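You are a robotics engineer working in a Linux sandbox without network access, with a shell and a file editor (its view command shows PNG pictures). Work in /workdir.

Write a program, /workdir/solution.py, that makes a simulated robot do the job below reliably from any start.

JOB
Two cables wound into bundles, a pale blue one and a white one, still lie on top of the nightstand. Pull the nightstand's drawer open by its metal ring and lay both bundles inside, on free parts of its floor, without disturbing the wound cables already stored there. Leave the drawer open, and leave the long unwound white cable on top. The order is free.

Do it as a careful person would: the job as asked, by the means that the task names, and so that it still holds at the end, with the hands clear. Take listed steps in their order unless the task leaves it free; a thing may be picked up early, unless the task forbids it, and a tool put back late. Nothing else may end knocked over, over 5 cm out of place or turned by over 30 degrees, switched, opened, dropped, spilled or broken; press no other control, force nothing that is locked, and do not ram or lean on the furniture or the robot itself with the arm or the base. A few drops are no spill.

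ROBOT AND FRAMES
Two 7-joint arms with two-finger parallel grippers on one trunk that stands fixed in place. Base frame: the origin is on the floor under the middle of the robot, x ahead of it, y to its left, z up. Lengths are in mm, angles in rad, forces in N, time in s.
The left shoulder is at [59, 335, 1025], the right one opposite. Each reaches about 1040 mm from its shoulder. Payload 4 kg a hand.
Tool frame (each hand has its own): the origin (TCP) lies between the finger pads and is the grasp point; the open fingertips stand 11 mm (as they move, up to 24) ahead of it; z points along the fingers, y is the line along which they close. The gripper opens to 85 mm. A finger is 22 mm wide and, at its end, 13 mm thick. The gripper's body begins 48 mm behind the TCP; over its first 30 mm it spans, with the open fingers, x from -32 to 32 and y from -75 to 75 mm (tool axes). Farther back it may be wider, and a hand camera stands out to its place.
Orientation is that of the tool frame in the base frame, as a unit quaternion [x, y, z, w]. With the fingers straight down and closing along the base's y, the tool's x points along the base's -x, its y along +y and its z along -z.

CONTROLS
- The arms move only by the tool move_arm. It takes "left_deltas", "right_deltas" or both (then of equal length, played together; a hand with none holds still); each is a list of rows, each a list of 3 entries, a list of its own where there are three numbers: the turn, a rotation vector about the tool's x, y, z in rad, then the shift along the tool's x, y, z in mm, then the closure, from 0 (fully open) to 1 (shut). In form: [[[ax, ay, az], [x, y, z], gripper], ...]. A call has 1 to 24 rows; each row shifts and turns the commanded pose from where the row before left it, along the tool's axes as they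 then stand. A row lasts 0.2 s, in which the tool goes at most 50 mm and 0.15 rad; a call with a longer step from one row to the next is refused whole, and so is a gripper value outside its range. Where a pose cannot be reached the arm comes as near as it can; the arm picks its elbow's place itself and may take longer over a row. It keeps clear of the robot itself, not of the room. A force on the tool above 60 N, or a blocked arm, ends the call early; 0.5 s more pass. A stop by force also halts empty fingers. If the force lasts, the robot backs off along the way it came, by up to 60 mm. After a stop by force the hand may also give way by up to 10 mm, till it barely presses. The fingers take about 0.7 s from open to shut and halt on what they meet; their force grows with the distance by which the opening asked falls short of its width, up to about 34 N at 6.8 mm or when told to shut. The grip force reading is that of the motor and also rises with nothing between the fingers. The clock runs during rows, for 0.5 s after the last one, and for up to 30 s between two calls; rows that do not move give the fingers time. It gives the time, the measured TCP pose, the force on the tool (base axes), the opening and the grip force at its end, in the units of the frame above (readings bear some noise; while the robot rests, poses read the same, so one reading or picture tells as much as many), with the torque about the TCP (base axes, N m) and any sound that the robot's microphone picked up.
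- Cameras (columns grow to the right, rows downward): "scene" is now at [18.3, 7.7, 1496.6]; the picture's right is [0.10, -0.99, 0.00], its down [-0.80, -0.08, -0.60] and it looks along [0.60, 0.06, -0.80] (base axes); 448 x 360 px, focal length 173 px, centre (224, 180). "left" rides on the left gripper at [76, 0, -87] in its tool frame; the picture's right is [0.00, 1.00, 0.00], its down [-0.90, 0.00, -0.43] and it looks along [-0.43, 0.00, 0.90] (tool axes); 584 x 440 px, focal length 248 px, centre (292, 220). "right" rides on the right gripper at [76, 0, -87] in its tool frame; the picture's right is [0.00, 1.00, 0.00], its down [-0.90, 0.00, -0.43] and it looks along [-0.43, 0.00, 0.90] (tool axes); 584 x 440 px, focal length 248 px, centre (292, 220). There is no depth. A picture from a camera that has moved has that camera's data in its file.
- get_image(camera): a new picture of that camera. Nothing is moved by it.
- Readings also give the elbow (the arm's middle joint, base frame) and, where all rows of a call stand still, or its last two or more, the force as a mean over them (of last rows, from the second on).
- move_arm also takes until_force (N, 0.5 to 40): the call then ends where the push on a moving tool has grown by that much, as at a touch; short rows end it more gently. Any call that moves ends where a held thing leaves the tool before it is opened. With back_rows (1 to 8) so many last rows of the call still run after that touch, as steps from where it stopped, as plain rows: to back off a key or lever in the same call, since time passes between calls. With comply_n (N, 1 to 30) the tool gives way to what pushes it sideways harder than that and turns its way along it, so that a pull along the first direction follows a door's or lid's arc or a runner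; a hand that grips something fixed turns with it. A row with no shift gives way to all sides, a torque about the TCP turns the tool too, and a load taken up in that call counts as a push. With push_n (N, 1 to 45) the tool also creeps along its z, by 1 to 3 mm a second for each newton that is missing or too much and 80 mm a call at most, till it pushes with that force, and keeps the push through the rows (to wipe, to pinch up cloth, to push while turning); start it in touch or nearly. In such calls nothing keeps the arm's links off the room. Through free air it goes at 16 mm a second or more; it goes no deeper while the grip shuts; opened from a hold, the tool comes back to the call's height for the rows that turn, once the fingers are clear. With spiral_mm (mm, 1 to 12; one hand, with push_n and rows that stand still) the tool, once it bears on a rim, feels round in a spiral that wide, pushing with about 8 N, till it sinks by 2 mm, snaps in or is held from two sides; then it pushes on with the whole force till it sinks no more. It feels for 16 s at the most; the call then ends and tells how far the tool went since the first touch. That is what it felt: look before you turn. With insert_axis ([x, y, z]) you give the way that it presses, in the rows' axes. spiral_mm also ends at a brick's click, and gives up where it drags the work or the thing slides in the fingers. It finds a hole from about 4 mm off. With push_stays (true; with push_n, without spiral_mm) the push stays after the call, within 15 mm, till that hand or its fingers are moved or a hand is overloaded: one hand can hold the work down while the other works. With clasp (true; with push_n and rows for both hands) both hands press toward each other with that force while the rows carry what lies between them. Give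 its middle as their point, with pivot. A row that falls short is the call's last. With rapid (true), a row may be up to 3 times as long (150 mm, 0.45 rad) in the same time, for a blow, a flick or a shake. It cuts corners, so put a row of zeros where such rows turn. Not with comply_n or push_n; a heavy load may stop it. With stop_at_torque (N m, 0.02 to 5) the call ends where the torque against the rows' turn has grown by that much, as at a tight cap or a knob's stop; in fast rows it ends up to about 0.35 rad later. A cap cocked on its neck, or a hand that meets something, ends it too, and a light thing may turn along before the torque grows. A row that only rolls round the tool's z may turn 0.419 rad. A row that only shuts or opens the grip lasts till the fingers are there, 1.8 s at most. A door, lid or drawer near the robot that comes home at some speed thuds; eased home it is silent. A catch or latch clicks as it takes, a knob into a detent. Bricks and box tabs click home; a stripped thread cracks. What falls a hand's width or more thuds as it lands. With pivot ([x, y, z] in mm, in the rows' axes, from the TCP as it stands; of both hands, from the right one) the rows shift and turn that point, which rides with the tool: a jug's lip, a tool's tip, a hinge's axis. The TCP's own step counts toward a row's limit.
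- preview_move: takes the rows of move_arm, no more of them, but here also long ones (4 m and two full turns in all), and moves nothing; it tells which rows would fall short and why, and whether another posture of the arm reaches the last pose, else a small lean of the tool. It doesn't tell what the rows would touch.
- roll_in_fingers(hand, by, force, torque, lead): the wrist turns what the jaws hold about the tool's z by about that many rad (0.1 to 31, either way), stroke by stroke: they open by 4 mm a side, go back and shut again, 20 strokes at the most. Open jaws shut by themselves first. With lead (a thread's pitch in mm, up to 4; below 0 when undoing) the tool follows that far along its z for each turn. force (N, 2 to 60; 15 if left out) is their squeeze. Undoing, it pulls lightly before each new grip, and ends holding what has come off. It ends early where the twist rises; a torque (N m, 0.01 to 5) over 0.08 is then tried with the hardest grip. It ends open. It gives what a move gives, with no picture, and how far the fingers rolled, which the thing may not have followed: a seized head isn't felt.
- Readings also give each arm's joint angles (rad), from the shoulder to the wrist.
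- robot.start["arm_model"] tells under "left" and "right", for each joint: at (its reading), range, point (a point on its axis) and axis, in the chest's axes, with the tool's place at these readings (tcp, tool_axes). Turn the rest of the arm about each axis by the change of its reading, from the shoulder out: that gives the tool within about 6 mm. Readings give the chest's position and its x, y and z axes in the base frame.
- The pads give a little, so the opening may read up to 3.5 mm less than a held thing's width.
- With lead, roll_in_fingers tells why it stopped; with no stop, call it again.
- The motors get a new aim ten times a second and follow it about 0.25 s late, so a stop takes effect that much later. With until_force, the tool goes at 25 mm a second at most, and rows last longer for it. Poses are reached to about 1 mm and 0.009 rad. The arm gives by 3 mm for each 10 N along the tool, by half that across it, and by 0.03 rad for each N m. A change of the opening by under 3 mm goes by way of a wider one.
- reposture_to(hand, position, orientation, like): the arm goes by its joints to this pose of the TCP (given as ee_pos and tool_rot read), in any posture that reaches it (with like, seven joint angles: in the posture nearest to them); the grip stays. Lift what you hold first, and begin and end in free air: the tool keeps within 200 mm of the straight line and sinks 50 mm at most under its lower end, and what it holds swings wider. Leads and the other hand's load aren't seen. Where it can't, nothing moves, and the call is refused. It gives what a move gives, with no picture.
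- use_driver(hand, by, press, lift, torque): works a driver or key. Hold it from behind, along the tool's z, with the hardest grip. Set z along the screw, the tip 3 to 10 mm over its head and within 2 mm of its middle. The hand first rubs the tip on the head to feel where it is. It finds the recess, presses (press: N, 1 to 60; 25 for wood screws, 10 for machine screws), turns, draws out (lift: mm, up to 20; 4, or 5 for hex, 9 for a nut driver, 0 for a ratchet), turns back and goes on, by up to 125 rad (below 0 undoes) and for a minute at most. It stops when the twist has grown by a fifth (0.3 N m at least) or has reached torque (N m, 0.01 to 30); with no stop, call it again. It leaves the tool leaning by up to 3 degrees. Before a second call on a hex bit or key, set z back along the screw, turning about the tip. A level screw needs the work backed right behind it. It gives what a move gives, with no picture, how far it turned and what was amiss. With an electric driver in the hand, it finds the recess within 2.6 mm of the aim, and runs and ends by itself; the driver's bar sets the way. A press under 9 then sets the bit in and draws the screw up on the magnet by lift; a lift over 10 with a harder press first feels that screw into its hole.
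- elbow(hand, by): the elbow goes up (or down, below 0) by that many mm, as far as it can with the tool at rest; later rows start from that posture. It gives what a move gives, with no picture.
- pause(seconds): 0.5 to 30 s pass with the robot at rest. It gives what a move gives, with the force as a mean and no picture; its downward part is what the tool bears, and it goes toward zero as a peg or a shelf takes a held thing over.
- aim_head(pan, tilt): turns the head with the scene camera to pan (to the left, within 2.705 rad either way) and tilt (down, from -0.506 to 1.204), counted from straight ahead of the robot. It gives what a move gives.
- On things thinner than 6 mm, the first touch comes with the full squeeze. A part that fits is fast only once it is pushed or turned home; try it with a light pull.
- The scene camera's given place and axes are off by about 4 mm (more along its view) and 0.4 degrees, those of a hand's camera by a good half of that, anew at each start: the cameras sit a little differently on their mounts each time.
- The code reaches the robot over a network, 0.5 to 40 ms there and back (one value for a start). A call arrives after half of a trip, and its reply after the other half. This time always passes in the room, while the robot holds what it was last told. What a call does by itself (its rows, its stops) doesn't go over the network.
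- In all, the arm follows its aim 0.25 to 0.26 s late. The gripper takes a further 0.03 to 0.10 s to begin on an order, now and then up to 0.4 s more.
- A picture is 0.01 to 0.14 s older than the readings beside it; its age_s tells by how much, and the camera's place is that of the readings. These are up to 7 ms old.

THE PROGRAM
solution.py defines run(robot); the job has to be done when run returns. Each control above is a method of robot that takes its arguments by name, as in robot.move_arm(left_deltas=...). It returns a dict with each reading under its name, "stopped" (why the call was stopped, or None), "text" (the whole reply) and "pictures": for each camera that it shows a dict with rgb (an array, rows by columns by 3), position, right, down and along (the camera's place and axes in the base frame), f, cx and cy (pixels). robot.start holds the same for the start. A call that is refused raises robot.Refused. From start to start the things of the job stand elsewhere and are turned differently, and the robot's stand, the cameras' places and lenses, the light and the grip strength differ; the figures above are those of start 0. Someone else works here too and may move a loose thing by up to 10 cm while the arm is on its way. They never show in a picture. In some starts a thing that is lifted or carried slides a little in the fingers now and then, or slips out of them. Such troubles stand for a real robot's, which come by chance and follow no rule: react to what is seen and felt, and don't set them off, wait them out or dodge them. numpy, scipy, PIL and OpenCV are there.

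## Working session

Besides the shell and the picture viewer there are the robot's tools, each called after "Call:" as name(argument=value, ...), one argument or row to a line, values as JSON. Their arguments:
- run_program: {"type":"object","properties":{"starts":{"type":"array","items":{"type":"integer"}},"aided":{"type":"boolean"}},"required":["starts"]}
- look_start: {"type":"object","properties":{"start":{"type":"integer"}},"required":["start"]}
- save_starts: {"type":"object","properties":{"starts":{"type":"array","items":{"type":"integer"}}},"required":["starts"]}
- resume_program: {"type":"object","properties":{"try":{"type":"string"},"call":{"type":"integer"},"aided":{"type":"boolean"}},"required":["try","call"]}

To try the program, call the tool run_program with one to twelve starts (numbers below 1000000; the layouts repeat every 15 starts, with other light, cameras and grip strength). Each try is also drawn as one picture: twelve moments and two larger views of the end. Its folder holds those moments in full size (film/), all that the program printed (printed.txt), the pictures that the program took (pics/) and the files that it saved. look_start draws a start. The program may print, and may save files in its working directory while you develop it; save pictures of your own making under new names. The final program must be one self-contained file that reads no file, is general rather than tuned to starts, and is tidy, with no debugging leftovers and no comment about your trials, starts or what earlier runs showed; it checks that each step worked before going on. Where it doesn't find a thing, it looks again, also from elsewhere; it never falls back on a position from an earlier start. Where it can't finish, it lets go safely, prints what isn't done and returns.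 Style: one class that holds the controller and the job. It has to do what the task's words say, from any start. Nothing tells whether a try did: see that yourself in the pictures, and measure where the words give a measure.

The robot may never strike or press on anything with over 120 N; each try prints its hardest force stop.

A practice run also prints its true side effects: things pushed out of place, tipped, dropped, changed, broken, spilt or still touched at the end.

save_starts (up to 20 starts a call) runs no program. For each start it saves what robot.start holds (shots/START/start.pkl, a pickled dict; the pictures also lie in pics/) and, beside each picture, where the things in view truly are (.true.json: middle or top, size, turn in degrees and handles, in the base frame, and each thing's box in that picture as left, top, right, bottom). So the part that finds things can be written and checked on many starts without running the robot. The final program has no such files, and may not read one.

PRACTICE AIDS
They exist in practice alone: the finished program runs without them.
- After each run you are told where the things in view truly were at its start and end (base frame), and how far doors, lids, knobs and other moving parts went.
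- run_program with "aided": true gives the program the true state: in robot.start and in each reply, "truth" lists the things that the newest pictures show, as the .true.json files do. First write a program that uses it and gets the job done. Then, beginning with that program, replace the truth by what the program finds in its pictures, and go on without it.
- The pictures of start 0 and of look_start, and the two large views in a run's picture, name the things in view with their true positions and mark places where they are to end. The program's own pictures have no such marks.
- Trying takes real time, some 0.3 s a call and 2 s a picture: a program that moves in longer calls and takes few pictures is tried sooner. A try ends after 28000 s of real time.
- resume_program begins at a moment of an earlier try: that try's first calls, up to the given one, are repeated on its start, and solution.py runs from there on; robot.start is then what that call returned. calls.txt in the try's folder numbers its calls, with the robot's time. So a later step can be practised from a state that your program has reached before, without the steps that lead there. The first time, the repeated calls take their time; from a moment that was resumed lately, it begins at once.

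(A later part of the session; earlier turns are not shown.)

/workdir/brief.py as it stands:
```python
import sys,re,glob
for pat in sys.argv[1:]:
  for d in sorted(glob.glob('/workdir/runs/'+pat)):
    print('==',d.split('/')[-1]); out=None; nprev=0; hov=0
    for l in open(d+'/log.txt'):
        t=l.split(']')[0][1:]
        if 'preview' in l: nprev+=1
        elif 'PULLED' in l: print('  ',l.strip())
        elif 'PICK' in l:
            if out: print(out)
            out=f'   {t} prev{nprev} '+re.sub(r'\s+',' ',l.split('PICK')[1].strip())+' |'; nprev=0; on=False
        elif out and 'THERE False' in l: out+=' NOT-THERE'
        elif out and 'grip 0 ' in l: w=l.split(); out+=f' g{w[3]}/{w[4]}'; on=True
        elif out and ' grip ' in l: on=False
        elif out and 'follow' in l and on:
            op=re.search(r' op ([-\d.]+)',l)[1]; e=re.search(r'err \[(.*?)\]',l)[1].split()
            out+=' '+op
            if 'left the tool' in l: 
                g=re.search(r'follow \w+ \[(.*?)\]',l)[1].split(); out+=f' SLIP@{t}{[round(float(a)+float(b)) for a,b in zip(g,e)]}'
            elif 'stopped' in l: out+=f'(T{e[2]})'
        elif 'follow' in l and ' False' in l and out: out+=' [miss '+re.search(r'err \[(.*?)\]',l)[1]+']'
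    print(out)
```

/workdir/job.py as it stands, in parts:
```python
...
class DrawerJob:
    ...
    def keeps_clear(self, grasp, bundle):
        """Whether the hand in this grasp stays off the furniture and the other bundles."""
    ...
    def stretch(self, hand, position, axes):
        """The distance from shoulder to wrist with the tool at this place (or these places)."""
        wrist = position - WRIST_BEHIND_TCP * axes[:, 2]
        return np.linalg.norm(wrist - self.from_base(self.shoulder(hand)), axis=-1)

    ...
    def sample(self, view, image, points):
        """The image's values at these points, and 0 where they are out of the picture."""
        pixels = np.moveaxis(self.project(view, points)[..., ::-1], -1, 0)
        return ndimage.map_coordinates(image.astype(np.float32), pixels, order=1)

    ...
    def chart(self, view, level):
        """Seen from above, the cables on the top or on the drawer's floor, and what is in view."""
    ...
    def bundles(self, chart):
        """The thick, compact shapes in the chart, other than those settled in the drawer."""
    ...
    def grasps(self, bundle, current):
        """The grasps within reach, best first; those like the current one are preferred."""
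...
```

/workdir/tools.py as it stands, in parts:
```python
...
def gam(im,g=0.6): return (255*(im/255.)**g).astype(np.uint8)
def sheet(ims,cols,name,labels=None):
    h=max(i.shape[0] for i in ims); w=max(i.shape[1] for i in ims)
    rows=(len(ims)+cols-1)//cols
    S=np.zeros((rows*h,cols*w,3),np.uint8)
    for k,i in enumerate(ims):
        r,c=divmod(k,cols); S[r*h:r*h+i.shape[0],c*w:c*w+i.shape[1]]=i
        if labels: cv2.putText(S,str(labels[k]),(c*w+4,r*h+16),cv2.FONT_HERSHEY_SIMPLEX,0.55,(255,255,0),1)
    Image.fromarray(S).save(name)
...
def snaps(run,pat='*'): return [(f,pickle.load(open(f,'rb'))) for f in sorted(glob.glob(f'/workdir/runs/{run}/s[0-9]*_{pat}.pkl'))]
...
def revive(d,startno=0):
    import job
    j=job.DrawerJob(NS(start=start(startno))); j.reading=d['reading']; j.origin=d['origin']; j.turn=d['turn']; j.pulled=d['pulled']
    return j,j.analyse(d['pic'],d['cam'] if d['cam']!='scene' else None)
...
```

Call:
run_program(
  starts=[210,211,212,213,214,215,216,217,218,219,220,222],
)

```text
start 210: the program ran to its end; ended at 147 s after 86 calls; force stops 0; side effects: none; picture: runs/020_start210/film.png
truly, at the start (base frame, mm): nightstand drawer middle [950.0, 50.0, 419.0], slid to 0.0 (shut 0.0, open 300.0); wound cable middle [833.0, 158.0, 529.0], turned -129.0 degrees; wound cable middle [853.0, -48.0, 534.0], turned 176.0 degrees; handset middle [614.0, -527.0, 606.0], turned -90.0 degrees
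truly, at the end (base frame, mm): nightstand drawer middle [665.0, 50.0, 419.0], slid to 284.4 (shut 0.0, open 300.0); wound cable middle [633.0, 159.0, 399.0], turned -130.0 degrees; nightstand drawer top [646.0, 50.0, 390.0], turned -90.0 degrees; wound cable middle [598.0, 42.0, 404.0], turned -91.0 degrees; handset middle [614.0, -527.0, 606.0], turned -90.0 degrees; star key middle [573.0, -584.0, 585.0], slid to -0.0 (shut 0.0, open 2.0); handset cord middle [372.0, -583.0, 559.0]; seven key middle [597.0, -584.0, 585.0], slid to -0.0 (shut 0.0, open 2.0); zero key middle [573.0, -606.0, 585.0], slid to -0.0 (shut 0.0, open 2.0); four key middle [621.0, -584.0, 585.0], slid to -0.0 (shut 0.0, open 2.0); eight key middle [597.0, -606.0, 585.0], slid to -0.0 (shut 0.0, open 2.0); telephone middle [615.0, -575.0, 571.0], turned -90.0 degrees; hash key middle [573.0, -628.0, 585.0], slid to -0.0 (shut 0.0, open 2.0); one key middle [645.0, -584.0, 585.0], slid to -0.0 (shut 0.0, open 2.0); five key middle [621.0, -606.0, 585.0], slid to -0.0 (shut 0.0, open 2.0); nine key middle [597.0, -628.0, 585.0], slid to -0.0 (shut 0.0, open 2.0)
truly, parts that move: nightstand drawer slides from 0 (shut) to 300 (open) mm: 0 at the start, 0 to 284.4 on the way, 284.4 at the end; one key slides from 0 (shut) to 2 (open) mm: -0 at the start, -0 to -0 on the way, -0 at the end; nightstand drawer ring turns from 0 (shut) to 100 (open) degrees: 0 at the start, 0 to 54.3 on the way, 0.3 at the end; wall bed lamp switch turns from -4 (shut) to 4 (open) degrees: -4.5 at the start, -4.5 to -4.5 on the way, -4.5 at the end; room light switch turns from -4 (shut) to 4 (open) degrees: 4.5 at the start, 4.5 to 4.5 on the way, 4.5 at the end; window bed lamp switch turns from -4 (shut) to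 4 (open) degrees: -4.5 at the start, -4.5 to -4.5 on the way, -4.5 at the end; hall light switch turns from -4 (shut) to 4 (open) degrees: 4.5 at the start, 4.5 to 4.5 on the way, 4.5 at the end; night light switch turns from -4 (shut) to 4 (open) degrees: -4.5 at the start, -4.5 to -4.5 on the way, -4.5 at the end
The drawer is open by 287 mm.
A bundle is laid in the drawer.
A bundle is laid in the drawer.
Done: both bundles lie in the open drawer.
real 212

start 211: the program ran to its end; ended at 140 s after 80 calls; force stops 0; side effects: none; picture: runs/020_start211/film.png
truly, at the start (base frame, mm): nightstand drawer middle [900.0, 50.0, 419.0], slid to 0.0 (shut 0.0, open 300.0); wound cable middle [778.0, 248.0, 529.0], turned 92.0 degrees; wound cable middle [789.0, -46.0, 534.0], turned 65.0 degrees; nightstand drawer ring middle [708.0, 50.0, 435.0], turned to 0.0 degrees (shut 0.0, open 100.0); small plug middle [818.0, 53.0, 523.0], turned 123.0 degrees; handset middle [564.0, -527.0, 606.0], turned -90.0 degrees
truly, at the end (base frame, mm): nightstand drawer middle [615.0, 50.0, 419.0], slid to 284.5 (shut 0.0, open 300.0); wound cable middle [553.0, 181.0, 399.0], turned 101.0 degrees; nightstand drawer top [595.0, 50.0, 390.0], turned -90.0 degrees; wound cable middle [567.0, 42.0, 404.0], turned 97.0 degrees; handset middle [564.0, -527.0, 606.0], turned -90.0 degrees; star key middle [523.0, -584.0, 585.0], slid to -0.0 (shut 0.0, open 2.0); seven key middle [547.0, -584.0, 585.0], slid to -0.0 (shut 0.0, open 2.0); four key middle [571.0, -584.0, 585.0], slid to -0.0 (shut 0.0, open 2.0); zero key middle [523.0, -606.0, 585.0], slid to -0.0 (shut 0.0, open 2.0); telephone middle [565.0, -575.0, 571.0], turned -90.0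 degrees; eight key middle [547.0, -606.0, 585.0], slid to -0.0 (shut 0.0, open 2.0); one key middle [595.0, -584.0, 585.0], slid to -0.0 (shut 0.0, open 2.0); five key middle [571.0, -606.0, 585.0], slid to -0.0 (shut 0.0, open 2.0); hash key middle [523.0, -628.0, 585.0], slid to -0.0 (shut 0.0, open 2.0); handset cord middle [322.0, -583.0, 559.0]; nine key middle [547.0, -628.0, 585.0], slid to -0.0 (shut 0.0, open 2.0)
truly, parts that move: nightstand drawer slides from 0 (shut) to 300 (open) mm: 0 at the start, 0 to 284.6 on the way, 284.5 at the end; nightstand drawer ring turns from 0 (shut) to 100 (open) degrees: 0 at the start, 0 to 55 on the way, 0.2 at the end; room light switch turns from -4 (shut) to 4 (open) degrees: 4.5 at the start, 4.5 to 4.5 on the way, 4.5 at the end; wall bed lamp switch turns from -4 (shut) to 4 (open) degrees: -4.5 at the start, -4.5 to -4.5 on the way, -4.5 at the end; hall light switch turns from -4 (shut) to 4 (open) degrees: 4.5 at the start, 4.5 to 4.5 on the way, 4.5 at the end; window bed lamp switch turns from -4 (shut) to 4 (open) degrees: -4.5 at the start, -4.5 to -4.5 on the way, -4.5 at the end; night light switch turns from -4 (shut) to 4 (open) degrees: -4.5 at the start, -4.5 to -4.5 on the way, -4.5 at the end; please clean switch turns from -4 (shut) to 4 (open) degrees: -4.5 at the start, -4.5 to -4.5 on the way, -4.5 at the end
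The drawer is open by 287 mm.
A bundle is laid in the drawer.
A bundle is laid in the drawer.
Done: both bundles lie in the open drawer.
real 180

start 212: the program ran to its end; ended at 139 s after 77 calls; force stops 0; side effects: none; picture: runs/020_start212/film.png
truly, at the start (base frame, mm): nightstand drawer middle [900.0, 0.0, 419.0], slid to 0.0 (shut 0.0, open 300.0); wound cable middle [775.0, 217.0, 529.0], turned 53.0 degrees; wound cable middle [766.0, -91.0, 534.0], turned -67.0 degrees; handset middle [564.0, -577.0, 606.0], turned -90.0 degrees; nightstand drawer ring middle [708.0, 0.0, 435.0], turned to 0.0 degrees (shut 0.0, open 100.0)
truly, at the end (base frame, mm): nightstand drawer middle [622.0, 0.0, 419.0], slid to 277.9 (shut 0.0, open 300.0); wound cable middle [541.0, 121.0, 399.0], turned 38.0 degrees; nightstand drawer top [602.0, 0.0, 390.0], turned -90.0 degrees; wound cable middle [555.0, -4.0, 404.0], turned -32.0 degrees; handset middle [564.0, -577.0, 606.0], turned -90.0 degrees; star key middle [523.0, -634.0, 585.0], slid to -0.0 (shut 0.0, open 2.0); seven key middle [547.0, -634.0, 585.0], slid to -0.0 (shut 0.0, open 2.0); four key middle [571.0, -634.0, 585.0], slid to -0.0 (shut 0.0, open 2.0); telephone middle [565.0, -625.0, 571.0], turned -90.0 degrees; zero key middle [523.0, -656.0, 585.0], slid to -0.0 (shut 0.0, open 2.0); one key middle [595.0, -634.0, 585.0], slid to -0.0 (shut 0.0, open 2.0); eight key middle [547.0, -656.0, 585.0], slid to -0.0 (shut 0.0, open 2.0); handset cord middle [322.0, -633.0, 559.0]; five key middle [571.0, -656.0, 585.0], slid to -0.0 (shut 0.0, open 2.0); hash key middle [523.0, -678.0, 585.0], slid to -0.0 (shut 0.0, open 2.0); two key middle [595.0, -656.0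, 585.0], slid to -0.0 (shut 0.0, open 2.0)
truly, parts that move: nightstand drawer slides from 0 (shut) to 300 (open) mm: 0 at the start, 0 to 277.9 on the way, 277.9 at the end; nightstand drawer ring turns from 0 (shut) to 100 (open) degrees: 0 at the start, 0 to 54 on the way, 0.5 at the end; room light switch turns from -4 (shut) to 4 (open) degrees: 4.5 at the start, 4.5 to 4.5 on the way, 4.5 at the end; hall light switch turns from -4 (shut) to 4 (open) degrees: 4.5 at the start, 4.5 to 4.5 on the way, 4.5 at the end; wall bed lamp switch turns from -4 (shut) to 4 (open) degrees: -4.5 at the start, -4.5 to -4.5 on the way, -4.5 at the end; window bed lamp switch turns from -4 (shut) to 4 (open) degrees: -4.5 at the start, -4.5 to -4.5 on the way, -4.5 at the end; please clean switch turns from -4 (shut) to 4 (open) degrees: -4.5 at the start, -4.5 to -4.5 on the way, -4.5 at the end; night light switch turns from -4 (shut) to 4 (open) degrees: -4.5 at the start, -4.5 to -4.5 on the way, -4.5 at the end
The drawer is open by 285 mm.
A bundle is laid in the drawer.
A bundle is laid in the drawer.
Done: both bundles lie in the open drawer.
real 182

start 213: the program ran to its end; ended at 136 s after 78 calls; force stops 0; side effects: none; picture: runs/020_start213/film.png
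truly, at the start (base frame, mm): nightstand drawer middle [900.0, -50.0, 419.0], slid to 0.0 (shut 0.0, open 300.0); wound cable middle [751.0, 171.0, 529.0], turned -116.0 degrees; wound cable middle [855.0, -143.0, 534.0], turned -35.0 degrees; handset middle [564.0, -627.0, 606.0], turned -90.0 degrees
truly, at the end (base frame, mm): nightstand drawer middle [615.0, -50.0, 419.0], slid to 284.7 (shut 0.0, open 300.0); wound cable middle [538.0, 76.0, 399.0], turned -100.0 degrees; nightstand drawer top [595.0, -50.0, 390.0], turned -90.0 degrees; wound cable middle [638.0, 51.0, 404.0], turned -18.0 degrees; handset middle [564.0, -627.0, 606.0], turned -90.0 degrees; star key middle [523.0, -684.0, 585.0], slid to -0.0 (shut 0.0, open 2.0); seven key middle [547.0, -684.0, 585.0], slid to -0.0 (shut 0.0, open 2.0); four key middle [571.0, -684.0, 585.0], slid to -0.0 (shut 0.0, open 2.0); telephone middle [565.0, -675.0, 571.0], turned -90.0 degrees; zero key middle [523.0, -706.0, 585.0], slid to -0.0 (shut 0.0, open 2.0); one key middle [595.0, -684.0, 585.0], slid to -0.0 (shut 0.0, open 2.0); eight key middle [547.0, -706.0, 585.0], slid to -0.0 (shut 0.0, open 2.0); handset cord middle [322.0, -683.0, 559.0]
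truly, parts that move: nightstand drawer slides from 0 (shut) to 300 (open) mm: 0 at the start, 0 to 284.7 on the way, 284.7 at the end; nightstand drawer ring turns from 0 (shut) to 100 (open) degrees: 0 at the start, 0 to 52.6 on the way, -0 at the end; room light switch turns from -4 (shut) to 4 (open) degrees: 4.5 at the start, 4.5 to 4.5 on the way, 4.5 at the end; hall light switch turns from -4 (shut) to 4 (open) degrees: 4.5 at the start, 4.5 to 4.5 on the way, 4.5 at the end; window bed lamp switch turns from -4 (shut) to 4 (open) degrees: -4.5 at the start, -4.5 to -4.5 on the way, -4.5 at the end; please clean switch turns from -4 (shut) to 4 (open) degrees: -4.5 at the start, -4.5 to -4.5 on the way, -4.5 at the end; do not disturb switch turns from -4 (shut) to 4 (open) degrees: -4.5 at the start, -4.5 to -4.5 on the way, -4.5 at the end; star key slides from 0 (shut) to 2 (open) mm: -0 at the start, -0 to -0 on the way, -0 at the end
The drawer is open by 287 mm.
A bundle is laid in the drawer.
A bundle is laid in the drawer.
Done: both bundles lie in the open drawer.
real 183

start 214: the program ran to its end; ended at 141 s after 80 calls; force stops 0; side effects: none; picture: runs/020_start214/film.png
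truly, at the start (base frame, mm): nightstand drawer middle [900.0, 0.0, 419.0], slid to 0.0 (shut 0.0, open 300.0); wound cable middle [772.0, 77.0, 529.0], turned -156.0 degrees; wound cable middle [834.0, -105.0, 534.0], turned -68.0 degrees; handset middle [564.0, -577.0, 606.0], turned -90.0 degrees
truly, at the end (base frame, mm): nightstand drawer middle [618.0, 0.0, 419.0], slid to 282.0 (shut 0.0, open 300.0); wound cable middle [568.0, 144.0, 399.0], turned -154.0 degrees; nightstand drawer top [598.0, 0.0, 390.0], turned -90.0 degrees; wound cable middle [564.0, 13.0, 404.0], turned -85.0 degrees; handset middle [564.0, -577.0, 606.0], turned -90.0 degrees; star key middle [523.0, -634.0, 585.0], slid to -0.0 (shut 0.0, open 2.0); seven key middle [547.0, -634.0, 585.0], slid to -0.0 (shut 0.0, open 2.0); four key middle [571.0, -634.0, 585.0], slid to -0.0 (shut 0.0, open 2.0); zero key middle [523.0, -656.0, 585.0], slid to -0.0 (shut 0.0, open 2.0); telephone middle [565.0, -625.0, 571.0], turned -90.0 degrees; one key middle [595.0, -634.0, 585.0], slid to -0.0 (shut 0.0, open 2.0); eight key middle [547.0, -656.0, 585.0], slid to -0.0 (shut 0.0, open 2.0); handset cord middle [322.0, -633.0, 559.0]; five key middle [571.0, -656.0, 585.0], slid to -0.0 (shut 0.0, open 2.0); hash key middle [523.0, -678.0, 585.0], slid to -0.0 (shut 0.0, open 2.0); two key middle [595.0, -656.0, 585.0], slid to -0.0 (shut 0.0, open 2.0)
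truly, parts that move: nightstand drawer slides from 0 (shut) to 300 (open) mm: 0 at the start, 0 to 282 on the way, 282 at the end; one key slides from 0 (shut) to 2 (open) mm: -0 at the start, -0 to -0 on the way, -0 at the end; nightstand drawer ring turns from 0 (shut) to 100 (open) degrees: 0 at the start, 0 to 62.9 on the way, 0.3 at the end; room light switch turns from -4 (shut) to 4 (open) degrees: 4.5 at the start, 4.5 to 4.5 on the way, 4.5 at the end; hall light switch turns from -4 (shut) to 4 (open) degrees: 4.5 at the start, 4.5 to 4.5 on the way, 4.5 at the end; please clean switch turns from -4 (shut) to 4 (open) degrees: -4.5 at the start, -4.5 to -4.5 on the way, -4.5 at the end; do not disturb switch turns from -4 (shut) to 4 (open) degrees: -4.5 at the start, -4.5 to -4.5 on the way, -4.5 at the end; star key slides from 0 (shut) to 2 (open) mm: -0 at the start, -0 to -0 on the way, -0 at the end
The drawer is open by 287 mm.
A bundle is laid in the drawer.
A bundle is laid in the drawer.
Done: both bundles lie in the open drawer.
real 199

start 215: the program ran to its end; ended at 148 s after 86 calls; force stops 0; side effects: none; picture: runs/020_start215/film.png
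truly, at the start (base frame, mm): nightstand drawer middle [900.0, 1.0, 419.0], slid to 0.0 (shut 0.0, open 300.0); wound cable middle [748.0, 123.0, 529.0], turned -63.0 degrees; wound cable middle [803.0, -93.0, 534.0], turned 78.0 degrees; handset middle [564.0, -577.0, 606.0], turned -90.0 degrees; four key middle [571.0, -634.0, 585.0], slid to -0.0 (shut 0.0, open 2.0); seven key middle [547.0, -634.0, 585.0], slid to -0.0 (shut 0.0, open 2.0); one key middle [595.0, -634.0, 585.0], slid to -0.0 (shut 0.0, open 2.0)
truly, at the end (base frame, mm): nightstand drawer middle [617.0, 1.0, 419.0], slid to 282.7 (shut 0.0, open 300.0); wound cable middle [539.0, 133.0, 399.0], turned -72.0 degrees; nightstand drawer top [597.0, 1.0, 390.0], turned -90.0 degrees; wound cable middle [646.0, 110.0, 404.0], turned 35.0 degrees; handset middle [564.0, -577.0, 606.0], turned -90.0 degrees; star key middle [523.0, -634.0, 585.0], slid to -0.0 (shut 0.0, open 2.0); seven key middle [547.0, -634.0, 585.0], slid to -0.0 (shut 0.0, open 2.0); four key middle [571.0, -634.0, 585.0], slid to -0.0 (shut 0.0, open 2.0); zero key middle [523.0, -656.0, 585.0], slid to -0.0 (shut 0.0, open 2.0); telephone middle [565.0, -625.0, 571.0], turned -90.0 degrees; one key middle [595.0, -634.0, 585.0], slid to -0.0 (shut 0.0, open 2.0); eight key middle [547.0, -656.0, 585.0], slid to -0.0 (shut 0.0, open 2.0); handset cord middle [322.0, -633.0, 559.0]; five key middle [571.0, -656.0, 585.0], slid to -0.0 (shut 0.0, open 2.0); hash key middle [523.0, -678.0, 585.0], slid to -0.0 (shut 0.0, open 2.0); two key middle [595.0, -656.0, 585.0], slid to -0.0 (shut 0.0, open 2.0)
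truly, parts that move: nightstand drawer slides from 0 (shut) to 300 (open) mm: 0 at the start, 0 to 282.7 on the way, 282.7 at the end; four key slides from 0 (shut) to 2 (open) mm: -0 at the start, -0 to -0 on the way, -0 at the end; seven key slides from 0 (shut) to 2 (open) mm: -0 at the start, -0 to -0 on the way, -0 at the end; one key slides from 0 (shut) to 2 (open) mm: -0 at the start, -0 to -0 on the way, -0 at the end; two key slides from 0 (shut) to 2 (open) mm: -0 at the start, -0 to -0 on the way, -0 at the end; nightstand drawer ring turns from 0 (shut) to 100 (open) degrees: 0 at the start, 0 to 57.7 on the way, 0.2 at the end; please clean switch turns from -4 (shut) to 4 (open) degrees: -4.5 at the start, -4.5 to -4.5 on the way, -4.5 at the end; do not disturb switch turns from -4 (shut) to 4 (open) degrees: -4.5 at the start, -4.5 to -4.5 on the way, -4.5 at the end
The drawer is open by 287 mm.
A bundle is laid in the drawer.
A bundle is laid in the drawer.
Done: both bundles lie in the open drawer.
real 209

start 216: the program ran to its end; ended at 141 s after 85 calls; force stops 0; side effects: none; picture: runs/020_start216/film.png
truly, at the start (base frame, mm): nightstand drawer middle [850.0, 51.0, 419.0], slid to 0.0 (shut 0.0, open 300.0); wound cable middle [724.0, 252.0, 529.0], turned -85.0 degrees; wound cable middle [735.0, -47.0, 534.0], turned -143.0 degrees; small plug middle [768.0, 54.0, 523.0], turned 123.0 degrees; handset middle [514.0, -527.0, 606.0], turned -90.0 degrees; wide plug middle [883.0, -82.0, 524.0], turned -171.0 degrees; nightstand drawer ring middle [658.0, 51.0, 435.0], turned to 0.0 degrees (shut 0.0, open 100.0); telephone line middle [819.0, -429.0, 544.0]
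truly, at the end (base frame, mm): nightstand drawer middle [567.0, 51.0, 419.0], slid to 282.7 (shut 0.0, open 300.0); wound cable middle [471.0, 184.0, 399.0], turned -84.0 degrees; nightstand drawer top [547.0, 51.0, 390.0], turned -90.0 degrees; wound cable middle [562.0, 173.0, 404.0], turned -126.0 degrees; handset middle [514.0, -527.0, 606.0], turned -90.0 degrees; star key middle [473.0, -584.0, 585.0], slid to -0.0 (shut 0.0, open 2.0); seven key middle [497.0, -584.0, 585.0], slid to -0.0 (shut 0.0, open 2.0); four key middle [521.0, -584.0, 585.0], slid to -0.0 (shut 0.0, open 2.0); telephone middle [515.0, -575.0, 571.0], turned -90.0 degrees; one key middle [545.0, -584.0, 585.0], slid to -0.0 (shut 0.0, open 2.0); zero key middle [473.0, -606.0, 585.0], slid to -0.0 (shut 0.0, open 2.0); eight key middle [497.0, -606.0, 585.0], slid to -0.0 (shut 0.0, open 2.0); five key middle [521.0, -606.0, 585.0], slid to -0.0 (shut 0.0, open 2.0); two key middle [545.0, -606.0, 585.0], slid to -0.0 (shut 0.0, open 2.0); hash key middle [473.0, -628.0, 585.0], slid to -0.0 (shut 0.0, open 2.0); nine key middle [497.0, -628.0, 585.0], slid to -0.0 (shut 0.0, open 2.0)
truly, parts that move: nightstand drawer slides from 0 (shut) to 300 (open) mm: 0 at the start, 0 to 282.7 on the way, 282.7 at the end; nightstand drawer ring turns from 0 (shut) to 100 (open) degrees: 0 at the start, 0 to 57.6 on the way, -0 at the end; room light switch turns from -4 (shut) to 4 (open) degrees: 4.5 at the start, 4.5 to 4.5 on the way, 4.5 at the end; hall light switch turns from -4 (shut) to 4 (open) degrees: 4.5 at the start, 4.5 to 4.5 on the way, 4.5 at the end; please clean switch turns from -4 (shut) to 4 (open) degrees: -4.5 at the start, -4.5 to -4.5 on the way, -4.5 at the end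; do not disturb switch turns from -4 (shut) to 4 (open) degrees: -4.5 at the start, -4.5 to -4.5 on the way, -4.5 at the end; star key slides from 0 (shut) to 2 (open) mm: -0 at the start, -0 to -0 on the way, -0 at the end; seven key slides from 0 (shut) to 2 (open) mm: -0 at the start, -0 to -0 on the way, -0 at the end
The drawer is open by 286 mm.
A bundle is laid in the drawer.
A bundle is laid in the drawer.
Done: both bundles lie in the open drawer.
real 191

start 217: the program ran to its end; ended at 137 s after 82 calls; force stops 0; side effects: none; picture: runs/020_start217/film.png
truly, at the start (base frame, mm): nightstand drawer middle [900.0, -50.0, 419.0], slid to 0.0 (shut 0.0, open 300.0); wound cable middle [740.0, 14.0, 529.0], turned -97.0 degrees; wound cable middle [761.0, -126.0, 534.0], turned -124.0 degrees; nightstand drawer ring middle [708.0, -50.0, 435.0], turned to 0.0 degrees (shut 0.0, open 100.0); small plug middle [818.0, -47.0, 523.0], turned 123.0 degrees; handset middle [564.0, -627.0, 606.0], turned -90.0 degrees
truly, at the end (base frame, mm): nightstand drawer middle [617.0, -50.0, 419.0], slid to 283.3 (shut 0.0, open 300.0); wound cable middle [556.0, 73.0, 399.0], turned -97.0 degrees; nightstand drawer top [597.0, -50.0, 390.0], turned -90.0 degrees; wound cable middle [562.0, -51.0, 404.0], turned -125.0 degrees; handset middle [564.0, -627.0, 606.0], turned -90.0 degrees; star key middle [523.0, -684.0, 585.0], slid to -0.0 (shut 0.0, open 2.0); seven key middle [547.0, -684.0, 585.0], slid to -0.0 (shut 0.0, open 2.0); four key middle [571.0, -684.0, 585.0], slid to -0.0 (shut 0.0, open 2.0); telephone middle [565.0, -675.0, 571.0], turned -90.0 degrees; zero key middle [523.0, -706.0, 585.0], slid to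 -0.0 (shut 0.0, open 2.0); one key middle [595.0, -684.0, 585.0], slid to -0.0 (shut 0.0, open 2.0); eight key middle [547.0, -706.0, 585.0], slid to -0.0 (shut 0.0, open 2.0); handset cord middle [322.0, -683.0, 559.0]; five key middle [571.0, -706.0, 585.0], slid to -0.0 (shut 0.0, open 2.0)
truly, parts that move: nightstand drawer slides from 0 (shut) to 300 (open) mm: 0 at the start, 0 to 283.3 on the way, 283.3 at the end; nightstand drawer ring turns from 0 (shut) to 100 (open) degrees: 0 at the start, 0 to 57.8 on the way, -0 at the end; room light switch turns from -4 (shut) to 4 (open) degrees: 4.5 at the start, 4.5 to 4.5 on the way, 4.5 at the end; hall light switch turns from -4 (shut) to 4 (open) degrees: 4.5 at the start, 4.5 to 4.5 on the way, 4.5 at the end; wall bed lamp switch turns from -4 (shut) to 4 (open) degrees: -4.5 at the start, -4.5 to -4.5 on the way, -4.5 at the end; please clean switch turns from -4 (shut) to 4 (open) degrees: -4.5 at the start, -4.5 to -4.5 on the way, -4.5 at the end; window bed lamp switch turns from -4 (shut) to 4 (open) degrees: -4.5 at the start, -4.5 to -4.5 on the way, -4.5 at the end; night light switch turns from -4 (shut) to 4 (open) degrees: -4.5 at the start, -4.5 to -4.5 on the way, -4.5 at the end
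The drawer is open by 286 mm.
A bundle is laid in the drawer.
A bundle is laid in the drawer.
Done: both bundles lie in the open drawer.
real 185

start 218: the program ran to its end; ended at 157 s after 93 calls; force stops 0; side effects: none; picture: runs/020_start218/film.png
truly, at the start (base frame, mm): nightstand drawer middle [850.0, 0.0, 419.0], slid to 0.0 (shut 0.0, open 300.0); wound cable middle [707.0, 234.0, 529.0], turned -37.0 degrees; wound cable middle [767.0, -57.0, 534.0], turned -1.0 degrees; handset middle [514.0, -577.0, 606.0], turned -90.0 degrees; nightstand drawer ring middle [658.0, 0.0, 435.0], turned to 0.0 degrees (shut 0.0, open 100.0); wide plug middle [883.0, -132.0, 524.0], turned -171.0 degrees; telephone line middle [819.0, -479.0, 544.0]; telephone middle [515.0, -625.0, 571.0], turned -90.0 degrees
truly, at the end (base frame, mm): nightstand drawer middle [567.0, 0.0, 419.0], slid to 283.2 (shut 0.0, open 300.0); wound cable middle [469.0, 132.0, 399.0], turned -68.0 degrees; nightstand drawer top [547.0, 0.0, 390.0], turned -90.0 degrees; wound cable middle [582.0, 123.0, 404.0], turned 44.0 degrees; handset middle [514.0, -577.0, 606.0], turned -90.0 degrees; star key middle [473.0, -634.0, 585.0], slid to -0.0 (shut 0.0, open 2.0); seven key middle [497.0, -634.0, 585.0], slid to -0.0 (shut 0.0, open 2.0); four key middle [521.0, -634.0, 585.0], slid to -0.0 (shut 0.0, open 2.0); telephone middle [515.0, -625.0, 571.0], turned -90.0 degrees; one key middle [545.0, -634.0, 585.0], slid to -0.0 (shut 0.0, open 2.0); zero key middle [473.0, -656.0, 585.0], slid to -0.0 (shut 0.0, open 2.0); eight key middle [497.0, -656.0, 585.0], slid to -0.0 (shut 0.0, open 2.0); five key middle [521.0, -656.0, 585.0], slid to -0.0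 (shut 0.0, open 2.0); two key middle [545.0, -656.0, 585.0], slid to -0.0 (shut 0.0, open 2.0); hash key middle [473.0, -678.0, 585.0], slid to -0.0 (shut 0.0, open 2.0); nine key middle [497.0, -678.0, 585.0], slid to -0.0 (shut 0.0, open 2.0)
truly, parts that move: nightstand drawer slides from 0 (shut) to 300 (open) mm: 0 at the start, 0 to 283.2 on the way, 283.2 at the end; nightstand drawer ring turns from 0 (shut) to 100 (open) degrees: 0 at the start, 0 to 58 on the way, 0.3 at the end; room light switch turns from -4 (shut) to 4 (open) degrees: 4.5 at the start, 4.5 to 4.5 on the way, 4.5 at the end; wall bed lamp switch turns from -4 (shut) to 4 (open) degrees: -4.5 at the start, -4.5 to -4.5 on the way, -4.5 at the end; hall light switch turns from -4 (shut) to 4 (open) degrees: 4.5 at the start, 4.5 to 4.5 on the way, 4.5 at the end; window bed lamp switch turns from -4 (shut) to 4 (open) degrees: -4.5 at the start, -4.5 to -4.5 on the way, -4.5 at the end; night light switch turns from -4 (shut) to 4 (open) degrees: -4.5 at the start, -4.5 to -4.5 on the way, -4.5 at the end; please clean switch turns from -4 (shut) to 4 (open) degrees: -4.5 at the start, -4.5 to -4.5 on the way, -4.5 at the end
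The drawer is open by 287 mm.
A bundle is laid in the drawer.
A bundle is laid in the drawer.
Done: both bundles lie in the open drawer.
real 219

start 219: the program ran to its end; ended at 139 s after 82 calls; force stops 0; side effects: none; picture: runs/020_start219/film.png
truly, at the start (base frame, mm): nightstand drawer middle [850.0, -50.0, 419.0], slid to 0.0 (shut 0.0, open 300.0); wound cable middle [729.0, 64.0, 529.0], turned -112.0 degrees; wound cable middle [724.0, -151.0, 534.0], turned -69.0 degrees; nightstand drawer ring middle [658.0, -50.0, 435.0], turned to 0.0 degrees (shut 0.0, open 100.0); handset middle [514.0, -627.0, 606.0], turned -90.0 degrees
truly, at the end (base frame, mm): nightstand drawer middle [566.0, -50.0, 419.0], slid to 284.1 (shut 0.0, open 300.0); wound cable middle [495.0, 77.0, 399.0], turned -97.0 degrees; nightstand drawer top [546.0, -50.0, 390.0], turned -90.0 degrees; wound cable middle [509.0, -42.0, 404.0], turned -51.0 degrees; handset middle [514.0, -627.0, 606.0], turned -90.0 degrees; star key middle [473.0, -684.0, 585.0], slid to -0.0 (shut 0.0, open 2.0); seven key middle [497.0, -684.0, 585.0], slid to -0.0 (shut 0.0, open 2.0); four key middle [521.0, -684.0, 585.0], slid to -0.0 (shut 0.0, open 2.0); telephone middle [515.0, -675.0, 571.0], turned -90.0 degrees; one key middle [545.0, -684.0, 585.0], slid to -0.0 (shut 0.0, open 2.0); zero key middle [473.0, -706.0, 585.0], slid to -0.0 (shut 0.0, open 2.0); eight key middle [497.0, -706.0, 585.0], slid to -0.0 (shut 0.0, open 2.0); five key middle [521.0, -706.0, 585.0], slid to -0.0 (shut 0.0, open 2.0); two key middle [545.0, -706.0, 585.0], slid to -0.0 (shut 0.0, open 2.0)
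truly, parts that move: nightstand drawer slides from 0 (shut) to 300 (open) mm: 0 at the start, 0 to 284.1 on the way, 284.1 at the end; nightstand drawer ring turns from 0 (shut) to 100 (open) degrees: 0 at the start, 0 to 59.3 on the way, -0 at the end; room light switch turns from -4 (shut) to 4 (open) degrees: 4.5 at the start, 4.5 to 4.5 on the way, 4.5 at the end; hall light switch turns from -4 (shut) to 4 (open) degrees: 4.5 at the start, 4.5 to 4.5 on the way, 4.5 at the end; wall bed lamp switch turns from -4 (shut) to 4 (open) degrees: -4.5 at the start, -4.5 to -4.5 on the way, -4.5 at the end; window bed lamp switch turns from -4 (shut) to 4 (open) degrees: -4.5 at the start, -4.5 to -4.5 on the way, -4.5 at the end; please clean switch turns from -4 (shut) to 4 (open) degrees: -4.5 at the start, -4.5 to -4.5 on the way, -4.5 at the end; night light switch turns from -4 (shut) to 4 (open) degrees: -4.5 at the start, -4.5 to -4.5 on the way, -4.5 at the end
The drawer is open by 286 mm.
A bundle is laid in the drawer.
A bundle is laid in the drawer.
Done: both bundles lie in the open drawer.
real 189

start 220: the program ran to its end; ended at 139 s after 78 calls; force stops 0; side effects: none; picture: runs/020_start220/film.png
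truly, at the start (base frame, mm): nightstand drawer middle [850.0, 1.0, 419.0], slid to 0.0 (shut 0.0, open 300.0); wound cable middle [707.0, 149.0, 529.0], turned 134.0 degrees; wound cable middle [798.0, -88.0, 534.0], turned -71.0 degrees; handset middle [514.0, -577.0, 606.0], turned -90.0 degrees; telephone middle [515.0, -625.0, 571.0], turned -90.0 degrees; nightstand drawer ring middle [658.0, 1.0, 435.0], turned to 0.0 degrees (shut 0.0, open 100.0); small plug middle [768.0, 4.0, 523.0], turned 123.0 degrees
truly, at the end (base frame, mm): nightstand drawer middle [568.0, 1.0, 419.0], slid to 281.4 (shut 0.0, open 300.0); wound cable middle [488.0, 137.0, 399.0], turned 89.0 degrees; nightstand drawer top [549.0, 1.0, 390.0], turned -90.0 degrees; wound cable middle [585.0, 145.0, 404.0], turned -56.0 degrees; handset middle [514.0, -577.0, 606.0], turned -90.0 degrees; star key middle [473.0, -634.0, 585.0], slid to -0.0 (shut 0.0, open 2.0); seven key middle [497.0, -634.0, 585.0], slid to -0.0 (shut 0.0, open 2.0); four key middle [521.0, -634.0, 585.0], slid to -0.0 (shut 0.0, open 2.0); telephone middle [515.0, -625.0, 571.0], turned -90.0 degrees; one key middle [545.0, -634.0, 585.0], slid to -0.0 (shut 0.0, open 2.0); zero key middle [473.0, -656.0, 585.0], slid to -0.0 (shut 0.0, open 2.0); eight key middle [497.0, -656.0, 585.0], slid to -0.0 (shut 0.0, open 2.0); five key middle [521.0, -656.0, 585.0], slid to -0.0 (shut 0.0, open 2.0); two key middle [545.0, -656.0, 585.0], slid to -0.0 (shut 0.0, open 2.0); hash key middle [473.0, -678.0, 585.0], slid to -0.0 (shut 0.0, open 2.0); nine key middle [497.0, -678.0, 585.0], slid to -0.0 (shut 0.0, open 2.0)
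truly, parts that move: nightstand drawer slides from 0 (shut) to 300 (open) mm: 0 at the start, 0 to 281.4 on the way, 281.4 at the end; nightstand drawer ring turns from 0 (shut) to 100 (open) degrees: 0 at the start, 0 to 57.2 on the way, -0 at the end; room light switch turns from -4 (shut) to 4 (open) degrees: 4.5 at the start, 4.5 to 4.5 on the way, 4.5 at the end; please clean switch turns from -4 (shut) to 4 (open) degrees: -4.5 at the start, -4.5 to -4.5 on the way, -4.5 at the end; do not disturb switch turns from -4 (shut) to 4 (open) degrees: -4.5 at the start, -4.5 to -4.5 on the way, -4.5 at the end; star key slides from 0 (shut) to 2 (open) mm: -0 at the start, -0 to -0 on the way, -0 at the end; seven key slides from 0 (shut) to 2 (open) mm: -0 at the start, -0 to -0 on the way, -0 at the end; four key slides from 0 (shut) to 2 (open) mm: -0 at the start, -0 to -0 on the way, -0 at the end
The drawer is open by 285 mm.
A bundle is laid in the drawer.
A bundle is laid in the drawer.
Done: both bundles lie in the open drawer.
real 193

start 222: the program ran to its end; ended at 136 s after 85 calls; force stops 0; side effects: none; picture: runs/020_start222/film.png
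truly, at the start (base frame, mm): nightstand drawer middle [950.0, -49.0, 419.0], slid to 0.0 (shut 0.0, open 300.0); wound cable middle [805.0, 157.0, 529.0], turned -174.0 degrees; wound cable middle [815.0, -126.0, 534.0], turned -136.0 degrees; handset middle [614.0, -627.0, 606.0], turned -90.0 degrees
truly, at the end (base frame, mm): nightstand drawer middle [667.0, -49.0, 419.0], slid to 282.9 (shut 0.0, open 300.0); wound cable middle [620.0, 80.0, 399.0], turned -176.0 degrees; nightstand drawer top [647.0, -49.0, 390.0], turned -90.0 degrees; wound cable middle [614.0, -52.0, 404.0], turned -108.0 degrees; handset middle [614.0, -627.0, 606.0], turned -90.0 degrees; star key middle [573.0, -684.0, 585.0], slid to -0.0 (shut 0.0, open 2.0); handset cord middle [372.0, -683.0, 559.0]; seven key middle [597.0, -684.0, 585.0], slid to -0.0 (shut 0.0, open 2.0)
truly, parts that move: nightstand drawer slides from 0 (shut) to 300 (open) mm: 0 at the start, 0 to 282.9 on the way, 282.9 at the end; room light switch turns from -4 (shut) to 4 (open) degrees: 4.5 at the start, 4.5 to 4.5 on the way, 4.5 at the end; nightstand drawer ring turns from 0 (shut) to 100 (open) degrees: 0 at the start, 0 to 59 on the way, -0 at the end; hall light switch turns from -4 (shut) to 4 (open) degrees: 4.5 at the start, 4.5 to 4.5 on the way, 4.5 at the end; please clean switch turns from -4 (shut) to 4 (open) degrees: -4.5 at the start, -4.5 to -4.5 on the way, -4.5 at the end; do not disturb switch turns from -4 (shut) to 4 (open) degrees: -4.5 at the start, -4.5 to -4.5 on the way, -4.5 at the end; star key slides from 0 (shut) to 2 (open) mm: -0 at the start, -0 to -0 on the way, -0 at the end; seven key slides from 0 (shut) to 2 (open) mm: -0 at the start, -0 to -0 on the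 way, -0 at the end
The drawer is open by 286 mm.
A bundle is laid in the drawer.
A bundle is laid in the drawer.
Done: both bundles lie in the open drawer.
real 184
```

```bash
cd /workdir && python brief.py '020*' | cut -c1-210
```

```text
== 020_start210
   [49.1] PULLED 287.1
   72.6 prev0 left [ 65. 105. 540.] head 315 tilt 30 roll 0 gap 85 cost 9.4 | g70.3/36.0 70.3 70.3 70.3 70.3
   108.2 prev0 right [ 80. -104. 546.] head 0 tilt 36 roll 0 gap 55 cost 7.3 | g24.6/36.6 24.6 24.6 24.6 24.6(T2.7)
== 020_start211
   [50.7] PULLED 286.7
   72.4 prev0 left [ 48. 200. 538.] head 355 tilt 6 roll 0 gap 85 cost 7.4 | g66.2/38.8 63.7 63.7 63.7 63.7(T11.) 63.7(T11.2)
   108.8 prev0 right [ 59. -98. 548.] head 65 tilt 18 roll 4 gap 50 cost 5.3 | g25.2/41.0 25.2 24.0 24.0 24.0(T8.9) 24.0(T7.8)
== 020_start212
   [50.7] PULLED 284.7
   74.9 prev0 left [ 60. 233. 544.] head 35 tilt 12 roll 0 gap 63 cost 8.1 | g46.1/35.5 46.1 46.1 46.1 46.1
   110.1 prev0 right [ 48. -86. 548.] head 300 tilt 12 roll -12 gap 56 cost 9.6 | g24.0/35.5 24.0 24.0 24.0 24.0(T2.1)
== 020_start213
   [47.1] PULLED 287.2
   71.7 prev0 left [ 33. 219. 537.] head 325 tilt 6 roll 0 gap 85 cost 6.6 | g69.4/31.0 69.4 69.4 69.4 69.4(T2.3)
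   107.0 prev0 right [126. -80. 547.] head 330 tilt 36 roll -4 gap 55 cost 9.3 | g24.4/30.4 24.4 24.0 24.0 24.0(T5.4)
== 020_start214
   [52.4] PULLED 286.8
   76.1 prev0 left [ 33. 66. 544.] head 0 tilt 12 roll 0 gap 61 cost 6.9 | g46.4/35.3 46.4 46.4 46.4 46.4(T1.4)
   109.2 prev0 left [ 116. -112. 542.] head 315 tilt 54 roll 0 gap 63 cost 17.7 | g37.3/35.1 37.2 37.2 37.2 37.2(T4.7)
== 020_start215
   [51.4] PULLED 286.6
   74.0 prev0 left [ 29. 123. 538.] head 20 tilt 12 roll 0 gap 85 cost 6.3 | g69.3/23.7 69.3 68.9 67.7 67.7(T3.1)
   116.8 prev6 right [ 75. -97. 549.] head 80 tilt 20 roll 8 gap 54 cost 7.2 | g24.0/23.9 24.0 24.0 24.0 24.0(T2.2)
== 020_start216
   [48.4] PULLED 285.6
   71.3 prev0 left [ 58. 200. 536.] head 0 tilt 0 roll 0 gap 85 cost 4.6 | g70.6/23.6 70.6 70.6 70.6 70.4
   112.5 prev6 right [ 70. -104. 546.] head 40 tilt 12 roll 0 gap 52 cost 4.7 | g24.6/23.7 24.6 24.6 24.6 24.6
== 020_start217
   [48.1] PULLED 286.1
   74.8 prev0 left [ 22. 63. 539.] head 345 tilt 18 roll 0 gap 85 cost 6.6 | g69.0/30.9 68.9 68.9 68.9 68.9(T3.5)
   109.5 prev0 right [ 45. -82. 546.] head 55 tilt 12 roll 0 gap 52 cost 4.7 | g24.2/30.7 24.2 24.2 24.2 24.2(T2.1)
== 020_start218
   [50.4] PULLED 287.2
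   83.5 prev0 left [ 41. 231. 538.] head 20 tilt 4 roll -4 gap 85 cost 8.3 | g74.3/21.4 74.3 74.3 74.3 74.3(T2.7)
   127.7 prev6 right [ 89. -48. 550.] head 0 tilt 12 roll 0 gap 53 cost 11.1 | g25.1/21.7 25.1 25.1 25.1 25.1(T0.)
== 020_start219
   [47.9] PULLED 286.3
   76.8 prev0 left [ 64. 114. 539.] head 330 tilt 12 roll 0 gap 85 cost 6.6 | g69.9/22.1 69.9 69.9 69.9 69.9(T2.)
   110.3 prev0 right [ 58. -95. 545.] head 295 tilt 4 roll -4 gap 56 cost 6.1 | g24.8/22.0 24.8 24.8 24.8 24.8(T2.4)
== 020_start220
   [50.4] PULLED 284.9
   71.5 prev0 left [ 28. 140. 536.] head 45 tilt 0 roll 0 gap 85 cost 7.6 | g71.2/23.1 71.2 71.2 71.2 71.2(T2.2)
   107.5 prev0 right [127. -85. 549.] head 295 tilt 16 roll -16 gap 54 cost 11.1 | g25.9/22.8 25.9 25.9 25.9 25.9(T2.6)
== 020_start222
   [48.8] PULLED 285.5
   72.4 prev0 left [ 16. 206. 543.] head 345 tilt 12 roll 0 gap 65 cost 9.2 | g46.6/30.1 46.6 45.5 45.5 45.5(T2.5)
   106.4 prev4 right [ 47. -83. 547.] head 45 tilt 24 roll 0 gap 51 cost 4.9 | g25.4/31.1 25.4 24.2 24.2 24.2(T7.1) 24.2(T6.8)
```

```bash
cd /workdir && cat > t_end.py <<'E'
from tools import *
import job,sys
ims=[];lab=[]
for d0 in sorted(glob.glob('/workdir/runs/'+sys.argv[1])):
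    run=d0.split('/')[-1]; n=int(run.split('start')[1]); S=snaps(run,'survey_drawer')
    (j0,v0),(j1,v1)=revive(S[0][1],n%15),revive(S[-1][1],n%15)
    c0,c1=j0.chart(v0,390),j1.chart(v1,390)
    x,y=np.meshgrid(job.CHART_X,job.CHART_Y,indexing='ij'); g=np.dstack([x,y,np.full(x.shape,403.)])
    im=np.ascontiguousarray(gam(np.dstack([j1.sample(v1,v1.rgb[...,k],g) for k in range(3)]),.7))
    cv2.drawContours(im,cv2.findContours(c0.cables.astype(np.uint8),cv2.RETR_EXTERNAL,cv2.CHAIN_APPROX_NONE)[0],-1,(0,255,0),1)
    ims.append(cv2.resize(im[::-1,::-1][430:790,100:-100],None,fx=.75,fy=.75,interpolation=cv2.INTER_AREA)); lab.append(n)
sheet(ims,4,'v/a.png',lab)
E
python t_end.py '020*'
```

```text
(no output)
```

View /workdir/v/a.png

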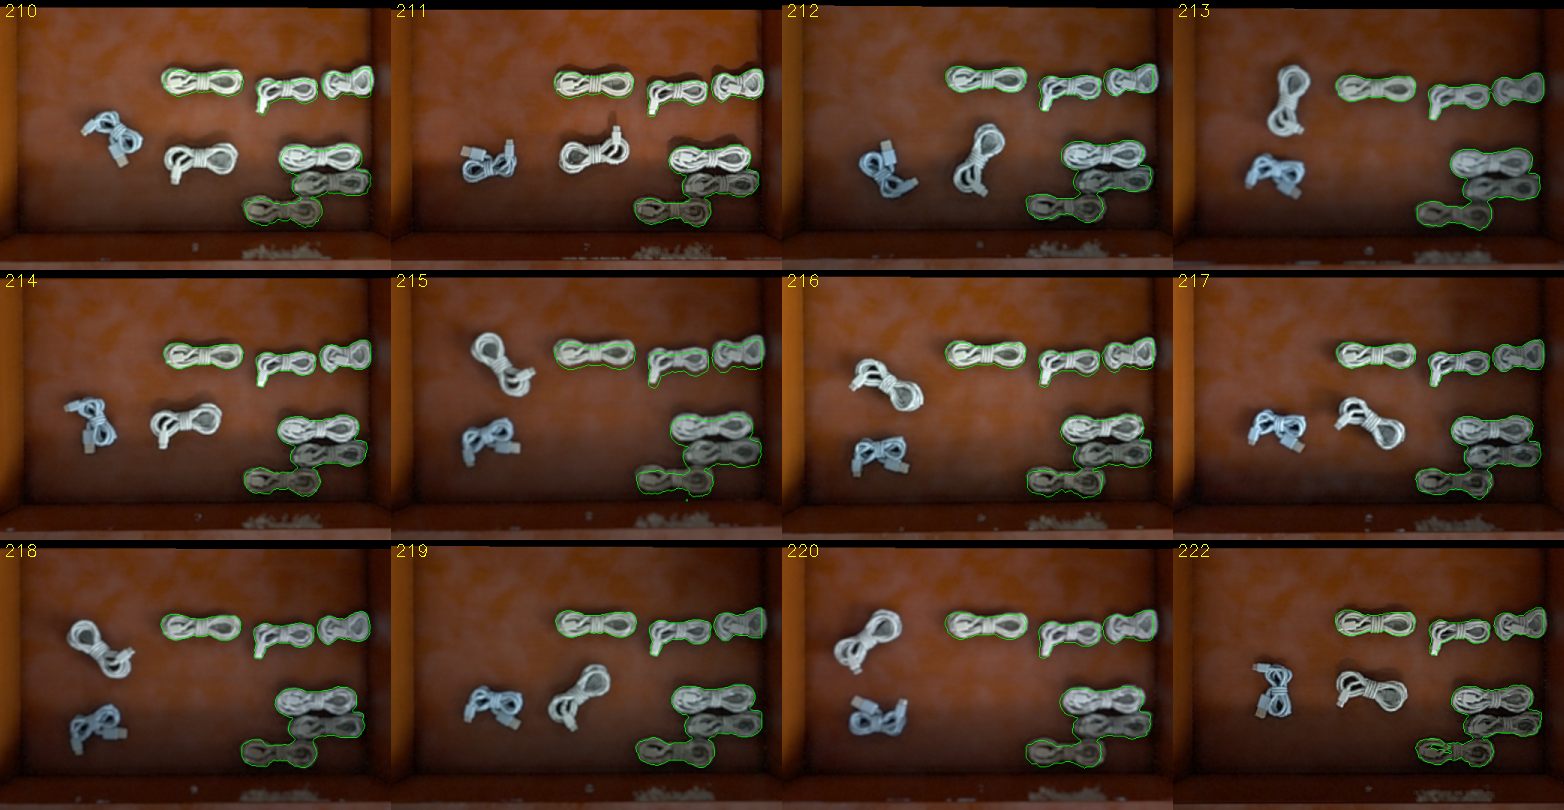

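```bash
cd /workdir && ls runs/020_start214/*.pkl | xargs -n1 basename | tr '\n' ' '; python - <<'E'
from tools import *
import job
for run,n in (('020_start214',214),('020_start220',220),('020_start213',213)):
    S=snaps(run,'survey_top'); j,v=revive(S[1][1],n%15); B=j.bundles(j.chart(v,520)); j.drawer_chart=None
    for src,b in [('survey',B[0])]+[('hover',(lambda jv:jv[0].bundles(jv[0].chart(jv[1],520))[0])(revive(snaps(run,'home_in')[-1][1],n%15)))]:
        print(run,src,b.centre.round())
        for g in j.grasps(b,None)[:6]: print('   ',g.hand,round(np.degrees(g.heading)),'pitch',round(np.degrees(np.arcsin(g.axes[2,0]))),'roll',round(np.degrees(np.arcsin(g.axes[2,1]))),'w',round(g.width),'gap',g.gap,round(g.cost,1),j.keeps_clear(g,b),round(j.stretch(g.hand,g.position,g.axes)))
E
```

```text
s01_find_nightstand.pkl s02_pinch_ring.pkl s03_survey_drawer.pkl s04_survey_top.pkl s05_home_in.pkl s06_still_there.pkl s07_survey_drawer.pkl s08_survey_top.pkl s09_home_in.pkl s10_home_in.pkl s11_still_there.pkl s12_survey_drawer.pkl s13_survey_top.pkl 020_start214 survey [ 117. -101.]
    left 300 pitch 47 roll -8 w 31 gap 58 19.4 True 724
    left 305 pitch 48 roll -4 w 34 gap 62 19.5 True 721
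    left 300 pitch 41 roll -12 w 31 gap 58 19.5 True 721
    left 305 pitch 41 roll -8 w 34 gap 62 20.0 True 721
    left 315 pitch 54 roll 0 w 44 gap 67 20.3 True 719
    left 310 pitch 54 roll -4 w 42 gap 60 20.4 True 719
020_start214 hover [ 120. -104.]
    left 315 pitch 54 roll 0 w 41 gap 63 17.7 True 723
    left 315 pitch 54 roll -4 w 41 gap 63 18.6 True 716
    left 315 pitch 60 roll 0 w 41 gap 63 18.6 True 720
    left 300 pitch 47 roll -12 w 28 gap 58 18.8 True 718
    left 310 pitch 54 roll -4 w 40 gap 58 19.2 True 723
    left 315 pitch 47 roll -8 w 41 gap 63 19.3 True 718
020_start220 survey [130. -88.]
    right 290 pitch 0 roll -16 w 29 gap 55 8.8 True 715
    right 110 pitch 0 roll 16 w 29 gap 55 8.8 True 715
    right 290 pitch 6 roll -16 w 29 gap 55 9.2 True 716
    right 110 pitch 6 roll 16 w 29 gap 55 9.3 True 717
    right 290 pitch 12 roll -16 w 29 gap 55 9.9 True 720
    right 110 pitch 12 roll 16 w 29 gap 55 10.0 True 722
020_start220 hover [131. -85.]
    right 295 pitch 0 roll -16 w 29 gap 54 10.9 True 717
    right 115 pitch 0 roll 16 w 29 gap 54 11.0 True 717
    right 295 pitch 6 roll -16 w 29 gap 54 11.3 True 714
    right 115 pitch 6 roll 16 w 29 gap 54 11.6 True 722
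    left 295 pitch 42 roll -4 w 29 gap 54 11.7 True 717
    right 295 pitch 12 roll -16 w 29 gap 54 11.8 True 715
020_start213 survey [135. -88.]
    right 325 pitch 30 roll -8 w 28 gap 53 8.8 True 723
    right 330 pitch 36 roll -4 w 28 gap 55 8.8 True 717
    right 325 pitch 23 roll -12 w 28 gap 53 9.0 True 717
    right 330 pitch 30 roll -8 w 28 gap 55 9.0 True 712
    right 325 pitch 29 roll -12 w 28 gap 53 9.3 True 707
    right 330 pitch 23 roll -12 w 28 gap 55 9.3 True 710
020_start213 hover [137. -87.]
    right 330 pitch 36 roll -4 w 27 gap 55 9.0 True 718
    right 330 pitch 30 roll -8 w 27 gap 55 9.2 True 713
    right 330 pitch 23 roll -12 w 27 gap 55 9.5 True 712
    right 330 pitch 36 roll -8 w 27 gap 55 9.6 True 704
    right 330 pitch 42 roll -4 w 27 gap 55 9.6 True 712
    right 330 pitch 29 roll -12 w 27 gap 55 9.9 True 699
```

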